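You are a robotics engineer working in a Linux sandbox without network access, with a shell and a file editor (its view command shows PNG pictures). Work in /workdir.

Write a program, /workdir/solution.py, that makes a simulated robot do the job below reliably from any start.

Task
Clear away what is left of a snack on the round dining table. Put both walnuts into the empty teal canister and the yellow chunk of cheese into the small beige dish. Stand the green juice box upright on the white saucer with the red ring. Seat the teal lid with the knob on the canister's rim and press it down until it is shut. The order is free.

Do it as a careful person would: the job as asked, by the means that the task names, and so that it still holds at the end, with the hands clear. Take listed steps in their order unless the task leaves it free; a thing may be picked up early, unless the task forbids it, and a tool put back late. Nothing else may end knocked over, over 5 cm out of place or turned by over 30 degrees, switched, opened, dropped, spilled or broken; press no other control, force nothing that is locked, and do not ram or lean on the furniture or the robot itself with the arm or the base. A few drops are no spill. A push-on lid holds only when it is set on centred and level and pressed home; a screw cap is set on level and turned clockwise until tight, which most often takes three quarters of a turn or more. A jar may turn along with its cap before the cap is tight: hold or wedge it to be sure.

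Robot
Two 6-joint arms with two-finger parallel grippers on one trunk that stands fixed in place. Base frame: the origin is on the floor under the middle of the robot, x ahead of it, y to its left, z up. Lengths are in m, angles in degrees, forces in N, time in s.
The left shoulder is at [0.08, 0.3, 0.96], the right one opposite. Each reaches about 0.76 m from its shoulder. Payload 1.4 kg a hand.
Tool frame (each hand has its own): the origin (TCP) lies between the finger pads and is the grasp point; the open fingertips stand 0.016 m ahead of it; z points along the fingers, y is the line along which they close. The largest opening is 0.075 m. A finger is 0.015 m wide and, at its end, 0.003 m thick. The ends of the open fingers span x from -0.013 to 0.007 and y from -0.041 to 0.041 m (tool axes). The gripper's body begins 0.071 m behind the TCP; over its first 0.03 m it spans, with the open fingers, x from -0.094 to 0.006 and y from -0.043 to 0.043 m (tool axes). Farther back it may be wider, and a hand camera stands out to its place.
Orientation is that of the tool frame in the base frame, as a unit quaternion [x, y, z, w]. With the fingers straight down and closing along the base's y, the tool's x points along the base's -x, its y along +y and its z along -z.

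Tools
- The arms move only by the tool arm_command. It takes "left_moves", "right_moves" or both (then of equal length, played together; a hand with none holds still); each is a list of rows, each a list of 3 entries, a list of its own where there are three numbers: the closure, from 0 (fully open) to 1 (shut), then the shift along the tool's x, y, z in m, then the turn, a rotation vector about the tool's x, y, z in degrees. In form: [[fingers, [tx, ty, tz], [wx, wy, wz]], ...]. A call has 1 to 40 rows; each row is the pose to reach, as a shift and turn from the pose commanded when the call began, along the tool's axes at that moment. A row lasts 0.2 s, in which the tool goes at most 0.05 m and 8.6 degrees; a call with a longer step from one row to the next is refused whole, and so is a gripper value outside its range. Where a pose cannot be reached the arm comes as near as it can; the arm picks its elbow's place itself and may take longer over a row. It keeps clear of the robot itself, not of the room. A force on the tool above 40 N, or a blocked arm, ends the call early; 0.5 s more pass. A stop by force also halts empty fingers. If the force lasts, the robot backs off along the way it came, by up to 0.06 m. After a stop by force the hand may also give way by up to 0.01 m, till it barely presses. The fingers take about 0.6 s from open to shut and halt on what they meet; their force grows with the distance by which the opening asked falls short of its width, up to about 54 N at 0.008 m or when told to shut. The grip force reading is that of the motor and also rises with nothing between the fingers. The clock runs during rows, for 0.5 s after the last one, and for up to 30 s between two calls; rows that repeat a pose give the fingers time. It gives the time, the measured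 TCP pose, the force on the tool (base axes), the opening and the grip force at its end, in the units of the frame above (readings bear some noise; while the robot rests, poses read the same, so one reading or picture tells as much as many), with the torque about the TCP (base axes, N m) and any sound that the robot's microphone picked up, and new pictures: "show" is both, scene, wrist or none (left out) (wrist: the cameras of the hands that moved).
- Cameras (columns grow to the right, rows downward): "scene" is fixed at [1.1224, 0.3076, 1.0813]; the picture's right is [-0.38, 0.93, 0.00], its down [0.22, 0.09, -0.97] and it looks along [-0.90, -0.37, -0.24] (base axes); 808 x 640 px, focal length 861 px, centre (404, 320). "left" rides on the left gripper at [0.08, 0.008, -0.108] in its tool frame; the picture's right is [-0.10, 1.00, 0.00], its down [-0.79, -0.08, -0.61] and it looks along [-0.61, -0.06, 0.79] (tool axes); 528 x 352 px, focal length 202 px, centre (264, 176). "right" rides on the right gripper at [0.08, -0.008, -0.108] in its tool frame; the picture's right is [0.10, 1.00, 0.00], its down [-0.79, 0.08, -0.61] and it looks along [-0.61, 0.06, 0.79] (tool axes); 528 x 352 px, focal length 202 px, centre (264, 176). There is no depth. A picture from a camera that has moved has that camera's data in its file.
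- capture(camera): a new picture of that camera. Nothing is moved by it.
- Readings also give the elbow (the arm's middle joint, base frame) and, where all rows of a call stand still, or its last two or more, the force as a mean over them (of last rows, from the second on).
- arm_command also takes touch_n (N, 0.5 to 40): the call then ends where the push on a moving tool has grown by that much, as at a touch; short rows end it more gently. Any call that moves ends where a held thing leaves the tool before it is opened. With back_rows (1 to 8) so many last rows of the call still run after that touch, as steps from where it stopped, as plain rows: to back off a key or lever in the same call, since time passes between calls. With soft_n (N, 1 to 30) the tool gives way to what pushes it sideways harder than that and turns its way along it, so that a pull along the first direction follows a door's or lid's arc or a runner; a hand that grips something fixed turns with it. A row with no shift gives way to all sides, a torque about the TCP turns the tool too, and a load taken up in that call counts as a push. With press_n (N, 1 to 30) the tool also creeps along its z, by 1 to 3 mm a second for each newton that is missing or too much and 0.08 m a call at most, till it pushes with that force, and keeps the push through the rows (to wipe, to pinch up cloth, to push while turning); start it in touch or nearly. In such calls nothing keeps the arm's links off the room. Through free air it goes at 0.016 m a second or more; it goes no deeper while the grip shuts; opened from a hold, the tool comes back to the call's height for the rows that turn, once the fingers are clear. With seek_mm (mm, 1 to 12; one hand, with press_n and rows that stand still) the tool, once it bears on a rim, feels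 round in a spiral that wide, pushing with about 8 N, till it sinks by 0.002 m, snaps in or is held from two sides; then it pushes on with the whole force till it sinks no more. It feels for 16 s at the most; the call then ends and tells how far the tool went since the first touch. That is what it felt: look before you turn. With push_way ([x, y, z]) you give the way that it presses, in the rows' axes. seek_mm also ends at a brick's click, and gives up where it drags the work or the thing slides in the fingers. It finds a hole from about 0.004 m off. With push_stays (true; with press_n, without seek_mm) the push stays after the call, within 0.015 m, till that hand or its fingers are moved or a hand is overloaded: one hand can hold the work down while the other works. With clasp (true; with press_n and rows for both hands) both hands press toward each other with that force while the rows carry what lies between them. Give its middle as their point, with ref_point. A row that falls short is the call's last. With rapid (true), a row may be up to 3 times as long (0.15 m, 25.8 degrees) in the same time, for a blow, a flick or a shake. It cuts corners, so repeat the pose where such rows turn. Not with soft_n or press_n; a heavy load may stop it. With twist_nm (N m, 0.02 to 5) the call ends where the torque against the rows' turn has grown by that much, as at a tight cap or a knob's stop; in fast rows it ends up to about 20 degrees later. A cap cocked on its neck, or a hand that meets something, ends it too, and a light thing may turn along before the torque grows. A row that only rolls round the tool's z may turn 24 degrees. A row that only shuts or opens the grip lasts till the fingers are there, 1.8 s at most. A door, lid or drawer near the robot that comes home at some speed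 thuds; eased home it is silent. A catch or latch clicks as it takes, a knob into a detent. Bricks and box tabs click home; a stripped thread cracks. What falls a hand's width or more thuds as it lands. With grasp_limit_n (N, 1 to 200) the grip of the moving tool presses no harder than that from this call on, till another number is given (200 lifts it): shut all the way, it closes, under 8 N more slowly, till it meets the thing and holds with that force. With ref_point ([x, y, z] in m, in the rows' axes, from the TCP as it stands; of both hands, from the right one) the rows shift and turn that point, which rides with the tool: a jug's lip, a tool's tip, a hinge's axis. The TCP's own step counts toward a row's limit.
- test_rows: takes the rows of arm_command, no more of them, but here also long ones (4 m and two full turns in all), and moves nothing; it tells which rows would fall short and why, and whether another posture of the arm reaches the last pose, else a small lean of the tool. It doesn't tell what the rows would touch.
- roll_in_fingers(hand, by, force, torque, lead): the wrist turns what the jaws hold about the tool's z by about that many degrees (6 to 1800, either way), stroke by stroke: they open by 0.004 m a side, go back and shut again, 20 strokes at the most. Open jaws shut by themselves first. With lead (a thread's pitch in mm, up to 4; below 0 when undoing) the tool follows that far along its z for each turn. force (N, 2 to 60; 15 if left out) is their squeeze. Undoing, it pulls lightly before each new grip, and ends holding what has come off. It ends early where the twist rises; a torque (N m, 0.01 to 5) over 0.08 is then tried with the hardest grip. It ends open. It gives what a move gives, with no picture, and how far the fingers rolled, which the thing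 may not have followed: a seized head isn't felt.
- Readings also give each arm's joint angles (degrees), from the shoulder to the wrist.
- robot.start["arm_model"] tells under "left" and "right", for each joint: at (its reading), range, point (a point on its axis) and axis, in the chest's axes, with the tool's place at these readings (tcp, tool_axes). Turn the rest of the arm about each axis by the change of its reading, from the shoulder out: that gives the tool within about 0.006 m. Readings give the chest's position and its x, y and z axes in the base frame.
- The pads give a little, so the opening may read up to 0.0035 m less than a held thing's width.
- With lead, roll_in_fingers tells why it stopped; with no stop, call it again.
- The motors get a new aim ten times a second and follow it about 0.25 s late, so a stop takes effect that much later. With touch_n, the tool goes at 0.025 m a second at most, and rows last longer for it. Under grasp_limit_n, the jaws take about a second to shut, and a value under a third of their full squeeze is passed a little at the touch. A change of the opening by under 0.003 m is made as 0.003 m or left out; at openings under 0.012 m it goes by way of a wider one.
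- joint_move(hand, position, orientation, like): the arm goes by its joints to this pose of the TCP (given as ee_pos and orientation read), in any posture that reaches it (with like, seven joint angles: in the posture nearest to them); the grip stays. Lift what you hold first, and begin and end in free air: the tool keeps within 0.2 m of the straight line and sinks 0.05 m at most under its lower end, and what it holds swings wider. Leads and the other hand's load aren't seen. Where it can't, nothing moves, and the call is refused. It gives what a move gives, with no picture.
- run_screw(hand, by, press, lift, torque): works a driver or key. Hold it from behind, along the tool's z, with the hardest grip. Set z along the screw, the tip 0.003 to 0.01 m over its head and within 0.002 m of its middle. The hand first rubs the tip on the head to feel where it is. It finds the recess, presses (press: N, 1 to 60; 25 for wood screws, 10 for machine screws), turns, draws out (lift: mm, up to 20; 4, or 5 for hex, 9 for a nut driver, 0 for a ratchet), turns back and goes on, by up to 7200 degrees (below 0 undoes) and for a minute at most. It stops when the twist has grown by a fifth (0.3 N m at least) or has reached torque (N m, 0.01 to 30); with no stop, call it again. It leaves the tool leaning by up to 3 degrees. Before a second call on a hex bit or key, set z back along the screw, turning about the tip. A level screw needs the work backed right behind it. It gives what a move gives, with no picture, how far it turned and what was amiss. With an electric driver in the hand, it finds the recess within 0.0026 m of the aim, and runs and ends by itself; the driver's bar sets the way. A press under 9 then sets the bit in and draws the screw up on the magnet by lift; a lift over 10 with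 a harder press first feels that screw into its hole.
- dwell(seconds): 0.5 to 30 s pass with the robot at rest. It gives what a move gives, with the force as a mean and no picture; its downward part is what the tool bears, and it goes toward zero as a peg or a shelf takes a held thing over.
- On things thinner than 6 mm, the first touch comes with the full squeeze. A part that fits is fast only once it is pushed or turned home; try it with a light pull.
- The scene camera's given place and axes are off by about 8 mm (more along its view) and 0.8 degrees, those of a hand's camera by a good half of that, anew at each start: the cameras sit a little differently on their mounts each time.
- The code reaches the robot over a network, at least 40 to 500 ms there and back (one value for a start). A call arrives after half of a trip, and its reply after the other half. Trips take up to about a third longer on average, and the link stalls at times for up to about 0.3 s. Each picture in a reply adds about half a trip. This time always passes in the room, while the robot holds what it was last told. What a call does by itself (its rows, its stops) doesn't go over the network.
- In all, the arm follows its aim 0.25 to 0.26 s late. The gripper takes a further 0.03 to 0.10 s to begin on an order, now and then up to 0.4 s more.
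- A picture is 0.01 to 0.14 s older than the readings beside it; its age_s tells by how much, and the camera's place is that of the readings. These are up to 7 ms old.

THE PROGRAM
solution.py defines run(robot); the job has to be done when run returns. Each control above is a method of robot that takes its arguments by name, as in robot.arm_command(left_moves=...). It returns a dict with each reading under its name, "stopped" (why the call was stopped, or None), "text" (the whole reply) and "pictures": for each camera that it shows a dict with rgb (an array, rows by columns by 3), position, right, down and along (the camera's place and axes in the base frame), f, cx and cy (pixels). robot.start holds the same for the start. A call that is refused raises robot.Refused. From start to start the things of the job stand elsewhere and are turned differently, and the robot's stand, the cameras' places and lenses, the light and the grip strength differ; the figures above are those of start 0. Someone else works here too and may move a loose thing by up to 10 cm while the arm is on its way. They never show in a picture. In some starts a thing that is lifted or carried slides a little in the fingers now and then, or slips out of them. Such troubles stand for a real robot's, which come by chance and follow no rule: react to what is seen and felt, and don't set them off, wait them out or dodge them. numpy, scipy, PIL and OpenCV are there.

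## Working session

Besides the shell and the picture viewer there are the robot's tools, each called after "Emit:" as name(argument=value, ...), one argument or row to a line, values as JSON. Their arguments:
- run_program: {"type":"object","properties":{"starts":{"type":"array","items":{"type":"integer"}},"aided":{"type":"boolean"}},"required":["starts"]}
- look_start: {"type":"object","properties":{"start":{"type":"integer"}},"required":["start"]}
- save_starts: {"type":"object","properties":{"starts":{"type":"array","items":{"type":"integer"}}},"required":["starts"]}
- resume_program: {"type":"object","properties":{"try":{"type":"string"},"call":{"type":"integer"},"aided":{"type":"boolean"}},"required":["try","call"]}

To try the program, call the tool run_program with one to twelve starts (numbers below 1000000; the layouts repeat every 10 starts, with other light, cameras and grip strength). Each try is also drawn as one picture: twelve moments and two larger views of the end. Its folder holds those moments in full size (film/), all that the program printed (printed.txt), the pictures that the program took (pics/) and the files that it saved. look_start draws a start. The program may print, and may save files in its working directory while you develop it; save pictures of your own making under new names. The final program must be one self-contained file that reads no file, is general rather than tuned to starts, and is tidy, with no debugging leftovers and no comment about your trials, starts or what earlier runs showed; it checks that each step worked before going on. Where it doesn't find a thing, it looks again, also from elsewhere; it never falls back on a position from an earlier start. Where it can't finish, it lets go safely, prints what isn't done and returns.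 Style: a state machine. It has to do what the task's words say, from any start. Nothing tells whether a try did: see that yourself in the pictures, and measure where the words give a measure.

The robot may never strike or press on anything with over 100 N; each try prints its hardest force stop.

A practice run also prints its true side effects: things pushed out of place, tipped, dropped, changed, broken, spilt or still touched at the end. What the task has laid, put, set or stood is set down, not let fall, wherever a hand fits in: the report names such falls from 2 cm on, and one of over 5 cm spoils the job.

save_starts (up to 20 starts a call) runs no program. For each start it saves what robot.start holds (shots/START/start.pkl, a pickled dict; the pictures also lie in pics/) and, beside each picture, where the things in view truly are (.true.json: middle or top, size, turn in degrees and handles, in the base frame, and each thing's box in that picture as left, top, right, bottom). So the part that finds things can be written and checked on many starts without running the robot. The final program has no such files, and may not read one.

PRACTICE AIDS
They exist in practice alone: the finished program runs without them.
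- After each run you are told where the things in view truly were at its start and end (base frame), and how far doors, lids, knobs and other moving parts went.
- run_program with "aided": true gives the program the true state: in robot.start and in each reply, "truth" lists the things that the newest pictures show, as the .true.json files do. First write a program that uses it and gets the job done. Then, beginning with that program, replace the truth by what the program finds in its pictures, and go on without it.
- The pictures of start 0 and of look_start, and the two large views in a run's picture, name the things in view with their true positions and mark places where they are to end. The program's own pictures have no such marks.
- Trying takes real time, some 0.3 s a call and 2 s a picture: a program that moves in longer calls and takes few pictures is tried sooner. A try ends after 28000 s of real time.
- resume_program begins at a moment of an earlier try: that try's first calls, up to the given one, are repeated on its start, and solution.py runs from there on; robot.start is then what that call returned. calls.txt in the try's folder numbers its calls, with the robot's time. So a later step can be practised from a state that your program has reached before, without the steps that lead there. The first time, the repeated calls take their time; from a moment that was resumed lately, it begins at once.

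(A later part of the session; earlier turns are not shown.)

```bash
cd /workdir; cat dev/src/60_task.py
```

```text
# ----------------------------------------------------------- state machine

# Places from which the left hand views the table (x, y, z, yaw, tilt); mirrored for the right one.
OUTLOOKS = ((0.33, 0.38, 0.98, -40, 5), (0.27, 0.30, 0.98, 0, 0), (0.30, 0.12, 0.98, -45, 0),
            (0.30, 0.10, 0.98, 5, 8), (0.38, 0.16, 0.96, -65, 10), (0.42, 0.14, 0.97, -15, 12),
            (0.44, 0.24, 0.97, 15, 15))
PARKING = (0.26, 0.48, 1.0, 40, 6)
OVER_ALL = TABLE_Z + CANISTER.height + 0.025
MOST_SLIDE = 0.02
SEATING_FORCES = (7, 12)
SHUTTING_FORCES = (14, 20, 26, 32)
MOST_TRIES = 10
MOST_CARRIES = 5
MOST_SURVEYS = 2
MOST_STEPS = 200


class State(Enum):
    CALIBRATE = auto()
    SURVEY = auto()
    CHOOSE = auto()
    APPROACH = auto()
    GRASP = auto()
    CARRY = auto()
    SET_DOWN = auto()
    PRESS = auto()
    CHECK = auto()
    VERIFY = auto()
    RECOVER = auto()
    ABANDON = auto()
    FINISH = auto()


def station(arm, place):
    x, y, z, yaw, tilt = place
    return tool_pose([x, arm.sign * y, z], arm.sign * np.radians(yaw), np.radians(tilt))


class Task:
    def __init__(self, robot):
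        self.robot = robot
        self.arms = [Arm(robot, side) for side in ("left", "right")]
        self.world = World(self.arms)
        self.planner = Planner(self.world)
        self.view = self.plan = self.load = self.destination = self.place = self.placed = None
        self.walnuts_in = 0
        self.lid_shut = self.verified = False
        self.tries = dict.fromkeys(DESTINATIONS, 0)
        self.surveys = {}       # how often each missing kind has been searched for
        self.carries = 0        # how often the present load has been brought to a destination
        self.generator = np.random.default_rng(0)

    def run(self):
        state = State.CALIBRATE
        for _ in range(MOST_STEPS):
            try:
                state = getattr(self, state.name.lower())()
            except Stopped as reason:
                print(f"{state.name}: {reason}")
                state = State.RECOVER
            if state is State.FINISH:
                break
        self.finish()

    # Looking and moving

    def load_of(self, arm):
        return self.load if self.load and arm is self.plan.arm else None

    def look(self, arm, focus=None):
        """Take a picture into the world model; return the things that it shows."""
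        shot, picture = arm.photograph()
        self.view = shot.view(picture)
        if self.load_of(arm):
            self.view.hide_load(self.fit_load(self.view, shot.tool()))
        seen = self.world.observe(shot, self.view, focus)
        arm.wobble = shot.wobble.copy()
        return seen

    def fit_load(self, view, tool):
        """Find how the held thing now sits in the fingers; it may have slid down or turned."""
        kind, pose = self.load.kind, tool @ self.load.grip
        spread = np.array([0.01, 0.002, 0.01, 0.03, 0.25, 0.05] if kind is LID else [0.003] * 3 + [0.03] * 3)
        before = Body(kind, pose, spread)
        if self.load.imprint:
            found, likeness = view.find_print(pose, tool[:3, 3], *self.load.imprint)
            after, better = Body(kind, found, spread), likeness > 0.65
        else:
            trials = [Body(kind, shifted(pose, -UP * slide), spread, tool[:3, :3]) for slide in (0, 0.005, 0.01, 0.015)]
            for trial in trials:
                view.align([trial], 11 if kind is LID else 4)
            after = max(trials, key=view.agreement)
            better = view.confirms(after) and view.agreement(after) > 1.2 * max(view.agreement(before), 0) + 4
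        if better:
            self.load.grip = inverse(tool) @ after.pose
        return after if better else before

    def travel(self, arm, goal):
        """Move clear of all things to a pose."""
        load = self.load_of(arm)
        waypoints = self.planner.route(arm, arm.tool, arm.angles, goal, arm.gap, load)
        if waypoints is None:
            raise Stopped("no clear route")
        arm.follow([pose for a, b in pairwise(waypoints) for pose in line(a, b, 0.025 if load else 0.04)])
        if np.linalg.norm(step_between(arm.tool, goal)[:3]) > 0.025:
            raise Stopped("something holds the arm back")

    def rise(self, arm, height):
        """Bring the tool up to a height, drawing it back where it would not reach."""
        start = arm.tool
        inward = (arm.chain.pivots[0] - start[:3, 3]) * [1, 1, 0]
        for back in (0.0, 0.3, 0.7):
            goal = shifted(start, (UP + back * inward / np.linalg.norm(inward)) * max(height - start[2, 3], 0.0))
            angles = arm.solve(goal)
            if angles is not None and arm.chain.room(angles) > 0:
                break
        arm.follow(line(start, goal, 0.012))

    def viewpoints(self, arm, place):
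        """Groups of poses, above all things, from which a place is in sight past the fingers and the load."""
        load, tool = self.load_of(arm), arm.tool
        bearing = np.arctan2(*(place - arm.chain.pivots[0])[1::-1])
        height = OVER_ALL + (tool[2, 3] - (tool @ load.grip)[2, 3] if load else 0.035)

        def aimed(rotation, sight):
            camera, sight = rotation @ arm.mount[:3, 3], rotation @ sight
            return make_pose(place - camera - sight * (place[2] - height - camera[2]) / sight[2], rotation)

        for yaw, side in ((0, 0.55), (0, -0.55), (0.6, 0.55), (-0.6, -0.55)) if load else ((0, 0), (0.9, 0), (-0.9, 0)):
            rotations = ([turn(UP * (bearing + yaw - yaw_of(tool))) @ tool[:3, :3]] if load
                         else [tool_pose(place, bearing + yaw, tilt)[:3, :3] for tilt in TILTS[1:6]])
            yield [aimed(rotation, [-ahead, side, 1]) for ahead in (0.4, 0.7) for rotation in rotations]

    def seek(self, arm, kind, place):
        """Look for a thing round a place from a few sides; return whether one was seen."""
        for group in self.viewpoints(arm, place + UP * kind.height / 2):
            for view in group:
                if self.planner.route(arm, arm.tool, arm.angles, view, arm.gap, self.load_of(arm)):
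                    self.travel(arm, view)
                    if any(body.kind is kind and flat_distance(body.pose, make_pose(place)) < 0.14
                           for body in self.look(arm)):
                        return True
                    break
        return False

    def sees(self, arm, thing):
        """Whether a picture shows a thing about where it was. If not, it is looked for, and forgotten if in vain."""
        place = thing.pose[:3, 3].copy()
        if thing in self.look(arm, thing):
            return True
        print(f"The {thing.kind.name} does not show where it was")
        thing.support = min(thing.support, 1)
        if (thing in self.world.things or thing.kind in self.world.missing()) and not self.seek(arm, thing.kind, place):
            self.world.forget(thing)
        return False

    def visit(self, arm, place):
        """Bring an empty hand to a place high over the table."""
        goal = station(arm, place)
        if np.linalg.norm(step_between(arm.tool, goal) * [1, 1, 1, 0.2, 0.2, 0.2]) < 0.03:
            return
        if self.world.table is None:
            arm.jump(arm.solve(goal, arm.chain.guess(goal)))
        else:
            self.travel(arm, goal)

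    def other(self, arm):
        return self.arms[arm is self.arms[0]]

    # What is left to do

    def is_placed(self, body):
        return any(bearer.kind is DESTINATIONS[body.kind] for bearer in self.world.bearers(body))

    def undone(self):
        lid_off = any(lid.pose[2, 3] < TABLE_Z + LID_SEAT / 2 and lid.support >= ESTABLISHED for lid in self.world.best(LID))
        done = {WALNUT: self.walnuts_in >= 2, LID: self.lid_shut and not lid_off,
                **{kind: any(map(self.is_placed, self.world.best(kind))) for kind in (CHEESE, JUICE)}}
        return [kind for kind in DESTINATIONS if not done[kind]]

    # States

    def calibrate(self):
        """View the table with both hands; find the cameras, the arms' errors and the things."""
        for arm in self.arms:
            arm.slide(UP * 0.08, 0.03)
        self.visit(self.arms[1], PARKING)
        photographs = []
        for arm in self.arms:
            own = []
            for place in OUTLOOKS:
                with suppress(Stopped):
                    self.visit(arm, place)
                own.append(arm.photograph())
            self.visit(arm, PARKING)
            arm.mount, arm.mount_information = locate_camera([picture for _, picture in own], arm.mount)
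            photographs += own
        self.world.begin(photographs)
        return State.CHOOSE

    def survey(self):
        """Look again from several places, a little different each time, until what was missing is found."""
        self.surveys = {kind: count + 1 for kind, count in self.surveys.items()}
        searching = bool(self.world.missing())
        for arm in self.arms:
            self.visit(self.other(arm), PARKING)
            arm.set_fingers(FULL_GAP)
            for place in OUTLOOKS:
                self.visit(arm, place + self.generator.uniform(-1, 1, 5) * [0.015, 0.03, 0.005, 15, 0])
                self.look(arm)
                if searching and not self.world.missing():
                    return State.CHOOSE
        return State.CHOOSE

    def choose(self):
        """Pick the job that is easiest now. The lid waits until the rest is done or given up."""
        self.surveys = {kind: self.surveys.get(kind, 0) for kind in self.world.missing()}
        if any(count < MOST_SURVEYS for count in self.surveys.values()):
            return State.SURVEY
        kinds = [kind for kind in self.undone() if self.tries[kind] < MOST_TRIES * (2 if kind is WALNUT else 1)
                 and self.world.one(DESTINATIONS[kind])]
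        for group in ([kind for kind in kinds if kind is not LID], [kind for kind in kinds if kind is LID]):
            jobs = [(thing, self.world.one(DESTINATIONS[kind])) for kind in group for thing in self.world.best(kind)]
            if plan := self.planner.plan_next(jobs):
                self.plan, self.carries, self.verified = plan, 0, False
                self.tries[plan.thing.kind] += 1
                return State.APPROACH
            if jobs:
                for thing, _ in jobs:
                    self.tries[thing.kind] += MOST_TRIES // 2
                return State.SURVEY
        return State.FINISH if self.verified else State.VERIFY

    def approach(self):
        """Hover over the thing and see whether all is still as planned."""
        arm, thing, pick = self.plan.arm, self.plan.thing, self.plan.pick
        planned = thing.pose.copy()
        self.visit(self.other(arm), PARKING)
        arm.set_fingers(pick.gap)
        self.travel(arm, pick.hover)
        if not self.sees(arm, thing):
            return State.CHOOSE
        change = step_between(planned, thing.pose)
        turned = thing.kind is not WALNUT and abs(wrapped(change[5], np.pi)) > 0.08
        obstacles = self.planner.others(thing, *self.world.bearers(thing))
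        if (np.linalg.norm(change[:2]) > 0.008 or turned
                or not self.planner.approach(arm, pick.hover, grip_pose(thing, pick.goal), pick.gap, obstacles)):
            return State.CHOOSE
        return State.GRASP

    def grasp(self):
        """Go down round the thing, look once more, shut the fingers and lift it."""
        arm, thing, pick = self.plan.arm, self.plan.thing, self.plan.pick
        goal = grip_pose(thing, pick.goal)
        arm.follow(line(arm.tool, shifted(goal, UP * 0.002), 0.012))
        self.look(arm, thing)
        if thing not in self.world.things or flat_distance(goal, grip_pose(thing, goal)) > 0.008:
            raise Stopped(f"the {thing.kind.name} has moved")
        arm.settle(grip_pose(thing, goal), 0.002)
        grip = inverse(arm.tool) @ thing.pose
        grip[1, 3] = 0.0
        arm.set_fingers(0.0, thing.kind.squeeze, 3)
        if abs(arm.gap - self.plan.width) > 0.008:
            self.world.relocate(thing, thing.pose)
            raise Stopped(f"the fingers did not close on the {thing.kind.name}")
        self.world.forget(thing)
        self.take(Load(thing.kind, grip, arm.gap, self.view.read_print(thing.pose) if thing.kind is JUICE else None))
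        arm.follow(line(arm.tool, shifted(arm.tool, UP * LIFT), 0.01))
        self.look(arm)
        slid = inverse(self.load.grip)[2, 3] - thing.kind.grip[0][2] > MOST_SLIDE
        if slid and self.tries[thing.kind] < MOST_TRIES // 2:
            print(f"The {thing.kind.name} has slid down in the fingers; it is put back and taken anew")
            self.plan.stopover = standing(SPOT, on_table(*thing.pose[:2, 3]))
        return State.CARRY

    def take(self, load):
        self.load = load
        self.world.stock[load.kind] -= 1
        self.plan.arm.chain.payload = (load.kind.mass, transform(load.grip, UP * load.kind.height / 2))

    def drop_record(self):
        """Note that the hand is empty and its load is on the table again."""
        self.world.stock[self.load.kind] += 1
        self.plan.arm.chain.payload, self.plan.arm.press = (0.0, np.zeros(3)), 0.0
        self.load = None

    def is_holding(self):
        return self.load is not None and abs(self.plan.arm.gap - self.load.width) < 0.008

    def carry(self):
        """Bring the load over its destination and see whether that is still there; else over a free place."""
        arm = self.plan.arm
        if not self.is_holding():
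            raise Stopped(f"the {self.load.kind.name} has slipped out")
        self.carries += 1
        self.destination = self.plan.stopover or self.world.one(DESTINATIONS[self.load.kind])
        self.place = self.destination and self.planner.placing(arm, self.load, self.destination)
        if not self.place or self.carries == MOST_CARRIES:
            self.choose_stopover()
            return State.CARRY if self.plan.stopover and self.carries < 2 * MOST_CARRIES else State.ABANDON
        planned = self.destination.pose.copy()
        self.travel(arm, self.place.hover)
        if self.plan.stopover:
            return State.SET_DOWN
        if self.sees(arm, self.destination) and flat_distance(planned, self.destination.pose) < 0.008:
            return State.SET_DOWN
        return State.CARRY

    def choose_stopover(self):
        arm = self.plan.arm
        held = Body(self.load.kind, arm.tool @ self.load.grip, None)
        self.plan.stopover = next((spot for spot in self.planner.free_places(held, self.plan.thing.pose[:3, 3])[:30]
                                   if self.planner.placing(arm, self.load, spot)), None)

    def release_pose(self):
        """Where the tool has to be, as load and destination were last seen."""
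        poses = self.planner.release_poses(self.load, self.destination)
        return min((goal for _, goal, _ in poses), key=lambda goal: np.linalg.norm(step_between(goal, self.place.goal)))

    def set_down(self):
        """Line the load up just over its destination, lower it and let go."""
        arm, above = self.plan.arm, self.place.hover[2, 3] - self.place.goal[2, 3] - 0.008
        for _ in range(2 if self.load.kind is LID else 1):
            arm.follow(line(arm.tool, shifted(self.release_pose(), UP * above), 0.01))
            self.look(arm, self.destination)
        if not self.is_holding():
            raise Stopped(f"the {self.load.kind.name} has slipped out")
        if not (self.plan.stopover or self.destination in self.world.things):
            raise Stopped(f"the {self.destination.kind.name} is not where it was")
        goal = self.release_pose()
        arm.settle(shifted(goal, UP * above), 0.001 if self.load.kind is LID else 0.0025)
        if self.load.kind is LID and not self.plan.stopover:
            return State.PRESS
        arm.follow(line(arm.tool, goal, 0.008))
        if self.destination.kind.floor:
            arm.follow([goal] * 4, 9.81 * self.load.kind.mass + 1)
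        self.let_go()
        return State.CHECK

    def let_go(self):
        """Open the fingers a little and take the hand up off the thing."""
        arm, load = self.plan.arm, self.load
        held = arm.tool @ load.grip
        arm.set_fingers(load.width + 0.012, rows=2)
        self.drop_record()
        self.placed = None
        if load.kind is not WALNUT or self.plan.stopover:
            pose = shifted(on_table(*held[:2, 3], yaw_of(held)), UP * (self.destination.kind.floor or LID_SEAT))
            self.placed = Body(load.kind, pose, np.array([0.01, 0.01, 0.002, 0.05, 0.05, 0.3]), support=ESTABLISHED)
            self.world.things.append(self.placed)
        self.rise(arm, max(TABLE_Z + self.destination.kind.height, held[2, 3] + load.kind.height) + 0.035)

    def press(self):
        """Seat the lid on the rim, then press it home with the open fingertips, which cannot pull it off again."""
        arm, goal = self.plan.arm, self.release_pose()
        arm.heard = ""
        arm.follow(line(arm.tool, goal, 0.005))
        for force in SEATING_FORCES:
            arm.follow([goal] * 4, force)
            if arm.tool[2, 3] < goal[2, 3] + 0.005:
                break
        else:
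            arm.follow(line(goal, self.place.hover, 0.008))
            self.world.relocate(self.destination, self.destination.pose)
            self.seek(arm, CANISTER, self.destination.pose[:3, 3])
            raise Stopped("the lid does not go down over the rim")
        arm.set_fingers(self.load.width + 0.012, rows=2)
        try:
            for force in SHUTTING_FORCES:
                arm.follow([goal] * 4, force)
                if arm.has_heard_snap():
                    break
            arm.follow([goal] * 6)
        except Stopped:
            arm.slide(UP * 0.01)
        self.lid_shut = arm.has_heard_snap()
        self.let_go()
        return State.CHECK

    def check(self):
        """See that the thing is where it was put. A walnut is in the canister if it shows nowhere outside."""
        arm, placed, outside = self.plan.arm, self.placed, len(self.world.all(WALNUT))
        if placed:
            self.sees(arm, placed)
            return State.CHOOSE
        self.look(arm)
        if len(self.world.all(WALNUT)) <= outside:
            self.walnuts_in += 1
            self.world.stock[WALNUT] -= 1
        return State.CHOOSE

    def verify(self):
        """Look once more at all that was put in place."""
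        self.verified = True
        for thing in [*self.world.best(LID), *self.world.best(JUICE), *self.world.best(CHEESE)]:
            arm = self.arms[int(thing.pose[1, 3] < 0)]
            self.visit(self.other(arm), PARKING)
            arm.set_fingers(FULL_GAP)
            self.seek(arm, thing.kind, thing.pose[:3, 3])
        return State.CHOOSE

    def recover(self):
        """Get clear after a move that failed, and go on from what the hands then hold."""
        if self.world.table is None:
            return State.FINISH
        if self.is_holding():
            self.plan.arm.slide(UP * 0.01)
            return State.CARRY if self.carries < 2 * MOST_CARRIES else State.ABANDON
        lost = self.load
        if lost:
            self.drop_record()
            self.plan.arm.set_fingers(self.plan.pick.gap)
        for arm in self.arms:
            if arm.tool[2, 3] < OVER_ALL + 0.02:
                arm.set_fingers(max(arm.gap, self.plan.pick.gap) if self.plan else FULL_GAP)
                arm.slide(UP * 0.03)
                self.look(arm)
        if lost and lost.kind in self.world.missing():
            self.seek(self.plan.arm, lost.kind, np.r_[self.plan.arm.tool[:2, 3], TABLE_Z])
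        return State.CHOOSE

    def abandon(self):
        """Lower a load that cannot be brought anywhere onto whatever is under it, and let go."""
        arm = self.plan.arm
        points = transform(arm.tool @ self.load.grip, self.load.kind.points())
        obstacles = self.planner.others()
        drops = np.linspace(0, points[:, 2].min() - TABLE_Z, 40)
        drop = next((drop for drop in drops if obstacles.distance(points - UP * drop) < 0), drops[-1])
        with suppress(Stopped):
            arm.follow(line(arm.tool, shifted(arm.tool, -UP * drop), 0.008))
        self.destination = self.plan.stopover = standing(SPOT, on_table(*arm.tool[:2, 3]))
        self.let_go()
        return State.CHECK

    def finish(self):
        """Put down whatever is still held, take the hands away and tell what is left."""
        if self.is_holding():
            with suppress(Stopped):
                self.abandon()
        for arm in self.arms:
            with suppress(Stopped):
                self.visit(arm, PARKING)
        for kind in self.undone():
            print(f"Not done: the {kind.name}")


def run(robot):
    Task(robot).run()
```

```bash
cd /workdir; cat dev/src/50_plan.py; cat dev/debug.py
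```

```text
# ---------------------------------------------------------------- planning

WANTED_CLEARANCE = 0.03
LEAST_CLEARANCE = 0.005
LEAST_ROOM = 0.06
LIFT = 0.03
TILTS = np.radians([0, 10, 18, 25, 32, 39, 45])
YAWS = np.radians(np.arange(-180, 180, 15))


@dataclass
class Load:
    """A thing in the fingers, with its pose in the tool frame."""
    kind: Kind
    grip: np.ndarray
    width: float
    imprint: tuple = None   # what was seen of its print before it was taken


@dataclass
class Approach:
    """The last stretch to a place where the fingers shut or open."""
    hover: np.ndarray
    goal: np.ndarray
    angles: np.ndarray      # the arm's posture at the hover pose
    gap: float
    cost: float


@dataclass
class Plan:
    arm: Arm
    thing: Body
    pick: Approach
    width: float
    cost: float
    stopover: Body = None   # a free place on the table, where no arm reaches the destination in one go


class Obstacles:
    """The things on the table, as prisms to keep clear of."""

    def __init__(self, bodies):
        self.prisms = np.array([(*body.pose[:3, 3], yaw_of(body.pose), *solid)
                                for body in bodies for solid in body.kind.solids]).reshape(-1, 8)

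    def distance(self, points, radii=0.0):
        x, y, z, yaw, length, width, rounding, height = self.prisms.T[..., None]
        dx, dy = points[:, 0] - x, points[:, 1] - y
        along = np.abs(dx * np.cos(yaw) + dy * np.sin(yaw)) - length
        across = np.abs(dy * np.cos(yaw) - dx * np.sin(yaw)) - width
        aside = np.hypot(np.maximum(along, 0), np.maximum(across, 0)) - rounding
        above = points[:, 2] - z - height
        outside = np.hypot(np.maximum(aside, 0), np.maximum(above, 0))
        return (outside + np.minimum(np.maximum(aside, above), 0) - radii).min(initial=1.0)


def distance_within(vessel, points):
    """How far points that reach into a round vessel stay from its wall and rim."""
    inward = vessel.kind.radius - 0.002 - np.linalg.norm(points[:, :2] - vessel.pose[:2, 3], axis=1)
    above = points[:, 2] - vessel.pose[2, 3] - vessel.kind.height
    return np.where(above > 0, np.hypot(above, np.maximum(inward, 0)), inward).min()


def both_fingers(gap):
    return np.vstack([finger_points(round(gap, 3), sign) for sign in (1, -1)])


def grip_pose(thing, tool):
    """The tool, turned as it is, with its pads at the place where a thing is taken."""
    level = (tool[:3, :3] @ PAD_MIDDLE) * [1, 1, 0]
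    return make_pose(transform(thing.pose, np.array(thing.kind.grip[0])) - level, tool[:3, :3])


@cache
def dip(tilt):
    """How far ahead of the canister's middle and how deep the tilted fingers safely reach into it."""
    canister, fingers = standing(CANISTER, make_pose(-UP * CANISTER.height)), both_fingers(0.045)
    for depth in (0.03, 0.025, 0.02, 0.015, 0.01, 0.005):
        room, ahead = max((distance_within(canister, transform(tool_pose([ahead, 0, -depth], 0, tilt), fingers)), ahead)
                          for ahead in np.linspace(-0.012, 0.012, 7))
        if room > 0.009:
            break
    return ahead, depth


class Planner:
    """Chooses arms, grips and routes that are in reach and keep clear of all things."""

    def __init__(self, world):
        self.world = world

    def others(self, *left_out):
        return Obstacles([body for body in self.world.things if body not in left_out])

    def clearance(self, arm, tool, angles, gap, obstacles, load=None, vessel=None):
        """Least distance of arm, hand and load from the obstacles; fingers may enter the vessel."""
        pivots = arm.chain.forward(angles)[1]
        links = np.vstack([np.linspace(a, b, 6) for a, b in pairwise(pivots[2:])])
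        bulk = np.vstack([transform(tool, HAND_BALLS[:, :3]), links])
        radii = np.r_[HAND_BALLS[:, 3], np.full(len(links), 0.045)]
        fingers = transform(tool, both_fingers(gap))
        distances = [obstacles.distance(bulk, radii), obstacles.distance(fingers),
                     (bulk[:, 2] - radii).min() - TABLE_Z]
        if load:
            points = load.kind.points()
            distances.append(obstacles.distance(transform(tool @ load.grip, points[::1 + len(points) // 100])))
        if vessel:
            distances += [Obstacles([vessel]).distance(bulk, radii), 2 * distance_within(vessel, fingers)]
        return min(distances)

    def approach(self, arm, hover, goal, gap, obstacles, load=None, vessel=None):
        """The approach from hover to goal, or None where it is out of reach or too tight."""
        angles, room, clearance = arm.chain.guess(goal), np.inf, WANTED_CLEARANCE
        for share in np.linspace(0, 1, 4):
            tool = nudged(goal, share * step_between(goal, hover))
            angles = arm.chain.solve(tool, angles)
            if angles is None:
                return None
            room = min(room, arm.chain.room(angles))
            clearance = min(clearance, self.clearance(arm, tool, angles, gap, obstacles, load, vessel))
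            if room < LEAST_ROOM or clearance < LEAST_CLEARANCE:
                return None
        cost = 0.02 / clearance + 0.12 / min(room, 0.6) + 0.15 * (angles[5] ** 2 + (angles[4] - np.pi / 2) ** 2)
        return Approach(hover, goal, angles, gap, cost)

    @staticmethod
    def grips(thing):
        """Headings of the hand that suit a thing, each with the width gripped and a cost."""
        _, along_x, along_y = thing.kind.grip
        if thing.kind is LID:
            return [(yaw, along_y, 0.0) for yaw in YAWS]
        turns = YAWS if thing.kind is WALNUT else YAWS[::6]
        return [(yaw_of(thing.pose) + yaw, np.hypot(along_x * np.sin(yaw), along_y * np.cos(yaw)),
                 0.4 * np.sin(yaw) ** 2 + 0.4 * np.sin(2 * yaw) ** 2) for yaw in turns]

    def picks(self, arm, thing, original):
        """Ways for an arm to take a thing, each with the load that it gives, best first."""
        obstacles = self.others(original, *self.world.bearers(thing))
        point = transform(thing.pose, np.array(thing.kind.grip[0]))
        bearing = np.arctan2(*(point - arm.chain.pivots[0])[1::-1])
        rise = thing.pose[2, 3] + thing.kind.height + 0.035 - point[2]
        found = []
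        for (yaw, width, cost), tilt in product(self.grips(thing), TILTS):
            if abs(wrapped(yaw - bearing)) > np.radians(110):
                continue
            goal, gap = grip_pose(thing, tool_pose(point, yaw, tilt)), min(width + 0.026, FULL_GAP)
            for back in (0.0, 0.03):
                hover = shifted(goal, UP * rise - back * heading(yaw))
                pick = self.approach(arm, hover, goal, gap, obstacles)
                if pick:
                    pick.cost += cost + 2 * (tilt - 0.25) ** 2 + 3 * back
                    found.append((pick, Load(thing.kind, inverse(goal) @ thing.pose, width)))
        return sorted(found, key=lambda entry: entry[0].cost)

    @staticmethod
    def release_poses(load, destination):
        """Hover and goal poses of the tool that put a load at its destination, each with a cost."""
        middle, rim = destination.pose[:3, 3], destination.kind.height
        if load.kind is WALNUT and destination.kind is CANISTER:
            for yaw, tilt in product(YAWS, TILTS[1:6]):
                ahead, depth = dip(tilt)
                goal = tool_pose(middle + UP * (rim - depth) + ahead * heading(yaw), yaw, tilt)
                yield shifted(goal, UP * (depth + 0.042)), goal, 20 * (0.03 - depth)
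            return
        height = LID_SEAT if destination.kind is CANISTER else destination.kind.floor
        for yaw in YAWS:
            goal = on_table(*middle[:2], yaw) @ make_pose(UP * height) @ inverse(load.grip)
            yield shifted(goal, UP * (rim - height + (0.032 if destination.kind is SAUCER else 0.022))), goal, 0.0

    def placings(self, arm, load, destination, moved=None):
        """Ways for an arm to put down a load, best first."""
        obstacles = self.others(moved, destination)
        bearing = np.arctan2(*(destination.pose[:3, 3] - arm.chain.pivots[0])[1::-1])
        vessel = destination if destination.kind in (CANISTER, DISH) and load.kind is not LID else None
        found = []
        for hover, goal, cost in self.release_poses(load, destination):
            if abs(wrapped(yaw_of(goal) - bearing)) < np.radians(100):
                place = self.approach(arm, hover, goal, load.width + 0.008, obstacles, load, vessel)
                if place:
                    place.cost += cost
                    found.append(place)
        return sorted(found, key=lambda place: place.cost)

    def placing(self, arm, load, destination):
        """The best way to put down a load to which there is a route from where the arm is, or None."""
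        return next((place for place in self.placings(arm, load, destination)[:6]
                     if self.route(arm, arm.tool, arm.angles, place.hover, arm.gap, load)), None)

    def plan(self, thing, destination, original=None):
        """The best way to bring a thing to a destination with one grip, or None.

        The thing may be an imagined copy of an original that stands elsewhere.
        """
        best, original = None, original or thing
        for arm in self.world.arms:
            placings = {}
            for pick, load in self.picks(arm, thing, original):
                if best and pick.cost + 0.8 > best.cost:
                    break
                tilt = 0 if destination.kind is CANISTER and thing.kind is WALNUT else round(lean_of(pick.goal), 2)
                if tilt not in placings:
                    placings[tilt] = self.placings(arm, load, destination, original)
                for place in placings[tilt][:2]:
                    if best and pick.cost + place.cost >= best.cost:
                        break
                    lifted = shifted(pick.hover, pick.goal[:3, 3] - pick.hover[:3, 3] + UP * LIFT)
                    if self.route(arm, lifted, pick.angles, place.hover, load.width, load, [original]):
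                        best = Plan(arm, thing, pick, load.width, pick.cost + place.cost)
        return best

    def plan_next(self, jobs):
        """The easiest of some jobs; those go first that the juice box would hinder once it is on the saucer."""
        plans = [plan for job in jobs if (plan := self.plan(*job))]
        juice, saucer = next((job for job in jobs if job[0].kind is JUICE), (None, None))
        urgent = []
        if juice:
            later = copy(self.world)
            later.things = [replace(body, pose=saucer.pose) if body is juice else body for body in later.things]
            for plan in plans:
                if plan.thing is not juice:
                    hindered = Planner(later).plan(plan.thing, later.one(DESTINATIONS[plan.thing.kind]))
                    if hindered is None or hindered.cost > plan.cost + 0.3:
                        urgent.append(plan)
        plans = urgent or plans or [plan for job in jobs if (plan := self.plan_by_stopover(*job))]
        return min(plans, key=lambda plan: plan.cost, default=None)

    def free_places(self, thing, near):
        """Places on the table with room for a thing and a hand, those near a point first."""
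        obstacles, table = self.others(thing), self.world.table
        rated = []
        for x, y in lattice((0.3, -0.45), (0.6, 0.45), 0.03):
            spot = standing(SPOT, on_table(x, y))
            room = min(obstacles.distance(spot.pose[None, :3, 3]),
                       TABLE_RADIUS - 0.02 - flat_distance(spot.pose, table.pose)) - thing.kind.radius
            if room > 0.02:
                rated.append((np.linalg.norm(spot.pose[:2, 3] - near[:2]) - 3 * min(room, 0.07), spot))
        return [spot for _, spot in sorted(rated, key=lambda entry: entry[0])]

    def plan_by_stopover(self, thing, destination):
        """A way to a free place from which a second grip reaches the destination, or None."""
        between = (thing.pose[:3, 3] + destination.pose[:3, 3]) / 2 * [0.85, 0.5, 1]
        for spot in self.free_places(thing, between)[:24:3]:
            plan = self.plan(thing, spot)
            if plan and self.plan(replace(thing, pose=shifted(thing.pose, spot.pose[:3, 3] - thing.pose[:3, 3])),
                                  destination, thing):
                return replace(plan, stopover=spot)
        return None

    def route(self, arm, start, angles, end, gap, load=None, left_out=()):
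        """Waypoints from one pose to another, as low as the things in between allow, or None."""
        obstacles = self.others(*left_out)
        best, best_margin = None, -np.inf
        end_angles = arm.chain.solve(end, arm.chain.guess(end))
        if end_angles is None:
            return None
        ends = [(tool[:3, 3], self.clearance(arm, tool, posture, gap, obstacles, load))
                for tool, posture in ((start, angles), (end, end_angles))]

        def margin(waypoints):
            """By how much the clearance at worst falls short of what is wanted there."""
            posture, worst = angles, 0.0
            for a, b in pairwise(waypoints):
                step = step_between(a, b)
                count = 1 + int(max(np.linalg.norm(step[:3]) / 0.02, np.linalg.norm(step[3:]) / 0.15))
                for k in range(1, count + 1):
                    tool = nudged(a, step * k / count)
                    posture = arm.chain.solve(tool, posture)
                    if posture is None or arm.chain.room(posture) < min(LEAST_ROOM / 2, arm.chain.room(angles) - 0.01):
                        return -np.inf
                    clearance = self.clearance(arm, tool, posture, gap, obstacles, load)
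                    wanted = min(WANTED_CLEARANCE, *(there + 0.2 * np.linalg.norm(tool[:3, 3] - place) - 0.002
                                                     for place, there in ends))
                    worst = min(worst, clearance - wanted)
                    if worst <= best_margin or clearance < min(LEAST_CLEARANCE, wanted):
                        return -np.inf
            return worst

        def raised(pose, height, back):
            inward = (arm.chain.pivots[0] - pose[:3, 3]) * [1, 1, 0]
            return shifted(pose, UP * max(0.0, height - pose[2, 3]) + back * inward / np.linalg.norm(inward))

        def choices():
            way, length = step_between(start, end), flat_distance(start, end)
            for short in (0.12, 0.15, 0.18, 0.22):
                if load and way[2] > 0.015 and length > short + 0.03:
                    foot = nudged(start, way * [1, 1, 0, 1, 1, 1] * (1 - short / length))
                    yield [start, foot, raised(foot, end[2, 3], 0), end]
            lowest = max(start[2, 3], end[2, 3]) if load else TABLE_Z + 0.18
            for height in np.arange(lowest, max(lowest + 0.01, TABLE_Z + 0.28), 0.025):
                for first, last in ((0, 0), (0.05, 0), (0, 0.05), (0.05, 0.05), (0.11, 0.11)):
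                    yield [start, raised(start, height, first), raised(end, height, last), end]

        for waypoints in choices():
            worst = margin(waypoints)
            if worst > best_margin:
                best, best_margin = waypoints, worst
            if best_margin >= 0:
                break
        return best


# ======================= development wrapper (not part of the program)
import pickle, time, traceback
np.set_printoptions(precision=1, suppress=True, linewidth=200)
_NAMES={'walnut':'walnut','canister':'canister','cheese':'cheese chunk','dish':'nut dish','juice box':'juice box','saucer':'saucer','lid':'lid','doily':'starched lace doily'}
class Recorder:
    def __init__(self, robot):
        self._robot, self.start, self.Refused, self.log, self.truth = robot, robot.start, robot.Refused, [], None
        self.known = [dict(t) for t in robot.start.get('truth') or [] if t['size'][0]>.029]; self.held = None
    def __getattr__(self, name):
        def call(**kw):
            try: r = getattr(self._robot, name)(**kw)
            except self.Refused as e:
                self.log.append((name, kw, str(e))); print('   REFUSED', name, e); raise
            keep = dict(r); keep['pictures'] = {k: dict(v, rgb=cv2.imencode('.png', v['rgb'])[1]) for k, v in (r.get('pictures') or {}).items()}
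            self.log.append((name, kw, keep))
            if r.get('truth'): self.truth = r['truth']
            if r.get('stopped'): print('   stopped', len(self.log), r['stopped'])
            extra = [l for l in r['text'].split('\n') if not l.startswith(('time_s','left_','right_','chest')) and 'joints allow' not in l] if name != 'capture' else []
            if any(extra): print('   text', len(self.log), extra)
            return r
        return call
def _draw(view, bodies, shot, held=None):
    im = np.ascontiguousarray(np.clip(view.rgb,0,255).astype(np.uint8)[...,::-1]); im = cv2.resize(im,None,fx=2,fy=2,interpolation=cv2.INTER_CUBIC)
    pt = lambda u: tuple(np.round((np.clip(u,-999,999)+0.5)*2-0.5).astype(int).tolist())
    for b in bodies + ([held] if held else []):
        for p in b.kind.parts:
            for u in view.outline(transform(b.pose,p.points),120)[1]:
                cv2.circle(im, pt(u), 1, (255,0,0) if b is held else (0,0,255) if b in shot.sightings else (255,0,255), -1)
    return im
def _report(bodies, truth):
    out = []
    for b in bodies:
        c = [t for t in truth or [] if t['name']==_NAMES.get(b.kind.name) and t['size'][0]>0.029]
        if not c: out.append(f'{b.kind.name}@{b.pose[0,3]:.3f},{b.pose[1,3]:.3f}' + (f',{np.degrees(yaw_of(b.pose)):.0f}°' if b.kind.period else '')); continue
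        mid = transform(b.pose, UP*b.kind.height/2)
        t = min(c, key=lambda t: np.linalg.norm(np.array(t['centre'][:2])-mid[:2])); d = (mid-t['centre'])*1e3
        out.append(f"{b.kind.name}({d[0]:.1f},{d[1]:.1f}" + (f",{np.degrees(wrapped(yaw_of(b.pose)-np.radians(t['yaw']),np.pi)):.0f}°" if b.kind.period else '') + ')')
    return ' '.join(out)
def _wrap_state(name):
    old = getattr(Task, name)
    def new(self):
        t = time.process_time(); n = len(self.robot.log)
        print(f'== {name} (call {n})')
        r = old(self)
        if name == 'calibrate': print('  ', _report(self.world.things, self.robot.start.get('truth')))
        if name == 'choose' and r is State.APPROACH:
            p = self.plan; print(f'   {p.thing.kind.name} {p.thing.pose[:2,3]*100} {p.arm.side} yaw {np.degrees(yaw_of(p.pick.goal)):.0f} tilt {180-np.degrees(lean_of(p.pick.goal)):.0f} cost {p.cost:.2f} {time.process_time()-t:.1f}s')
        return r
    setattr(Task, name, new)
for _s in State: _wrap_state(_s.name.lower())
_observe = World.observe; _count = [0]; _held = [None]; SAVE = [True]
def _obs(self, shot, view, *a, **k):
    seen = _observe(self, shot, view, *a, **k)
    if len(k.get('kinds', KINDS)) > 4:
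        if SAVE[0]: cv2.imwrite(f'o{_count[0]:03d}.jpg', _draw(view, self.things+[self.table], shot, _held[0]), [1, 85])
        if _count[0] >= 2*len(OUTLOOKS): print(f'   o{_count[0]:03d} {shot.arm.side} wob {shot.wobble[:3]*1e3}', _report(seen, shot.arm.robot.truth))
        _count[0] += 1; _held[0] = None
    return seen
World.observe = _obs
_fit = Task.fit_load
def _fit_load(self, view, tool):
    before = self.load.grip; b = _fit(self, view, tool); _held[0] = b; d = step_between(before, self.load.grip)
    print(f'   held {"same" if before is self.load.grip else "fit"} d {d[:3]*1e3} {np.degrees(d[3:])} lean {np.degrees(lean_of(b.pose)):.1f} z {(b.pose[2,3]-TABLE_Z)*1e3:.1f} gap {self.plan.arm.gap*1e3:.1f}', _report([b], self.robot.truth), [(t['foot_top_z'],t['tilt']) for t in self.robot.truth or [] if t['name']==_NAMES.get(b.kind.name) and t['size'][0]>.029])
    return b
Task.fit_load = _fit_load
_follow = Arm.follow
def _fol(self, poses, *a):
    _follow(self, poses, *a); d = step_between(poses[-1], self.tool)
    print(f'      follow {len(poses)} err {d[:3]*1e3} {np.degrees(np.linalg.norm(d[3:])):.1f}° F {self.force}')
Arm.follow = _fol
FAULT = 0.0
def _fault(task, body, tag):
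    g = task.__dict__.setdefault('_g', np.random.default_rng(int(task.robot.start['left_ee_pos'][0]*1e4 + task.robot.start['pictures']['left']['f']*100)))
    done = task.__dict__.setdefault('_faulted', set())
    if body is None or body not in task.world.things: return False
    key = (body.kind, task.walnuts_in * (WALNUT in (body.kind, getattr(tag, 'kind', 0))), getattr(tag, 'kind', 0))
    if key in done: return False
    done.add(key)
    if g.uniform() > FAULT: return False
    for _ in range(200):
        d = g.uniform(.02, .1) * heading(g.uniform(-np.pi, np.pi)); pose = on_table(*(body.pose[:3,3]+d)[:2], yaw_of(body.pose) + (g.uniform(-.5,.5) if body.kind.period else 0))
        if task.planner.others(body).distance(pose[None,:3,3]) > body.kind.radius + .03 and flat_distance(pose, task.world.table.pose) < TABLE_RADIUS - body.kind.radius and pose[0,3] < .64 and all(task.planner.clearance(a, a.tool, a.angles, a.gap, Obstacles([standing(body.kind, pose)]), task.load_of(a)) > .02 for a in task.arms):
            print(f'FAULT {body.kind.name} {d[:2]*1e3}'); task.world.relocate(body, pose); return True
_choose, _carry = Task.choose, Task.carry
def _choose2(self):
    r = _choose(self)
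    if r is State.APPROACH and FAULT and _fault(self, self.plan.thing, 0):
        thing = self.plan.thing; plan = self.planner.plan(thing, self.world.one(DESTINATIONS[thing.kind]))
        if plan is None: return State.CHOOSE
        self.plan = plan
    return r
def _carry2(self):
    if FAULT and self.load and not self.plan.stopover: _fault(self, self.world.one(DESTINATIONS[self.load.kind]), self.plan.thing)
    return _carry(self)
Task.choose, Task.carry = _choose2, _carry2
def run(robot):
    import contextlib
    r = Recorder(robot)
    with open('dbg.txt', 'w') as f, contextlib.redirect_stdout(f):
        try: Task(r).run()
        except Exception: traceback.print_exc(file=f)
        finally: pickle.dump((r.start, r.log), open('log.pkl', 'wb'))
    print(' | '.join(l.strip()[:90] for l in open('dbg.txt') if not l.startswith((' ', '==', 'pressed')))[:500])
```

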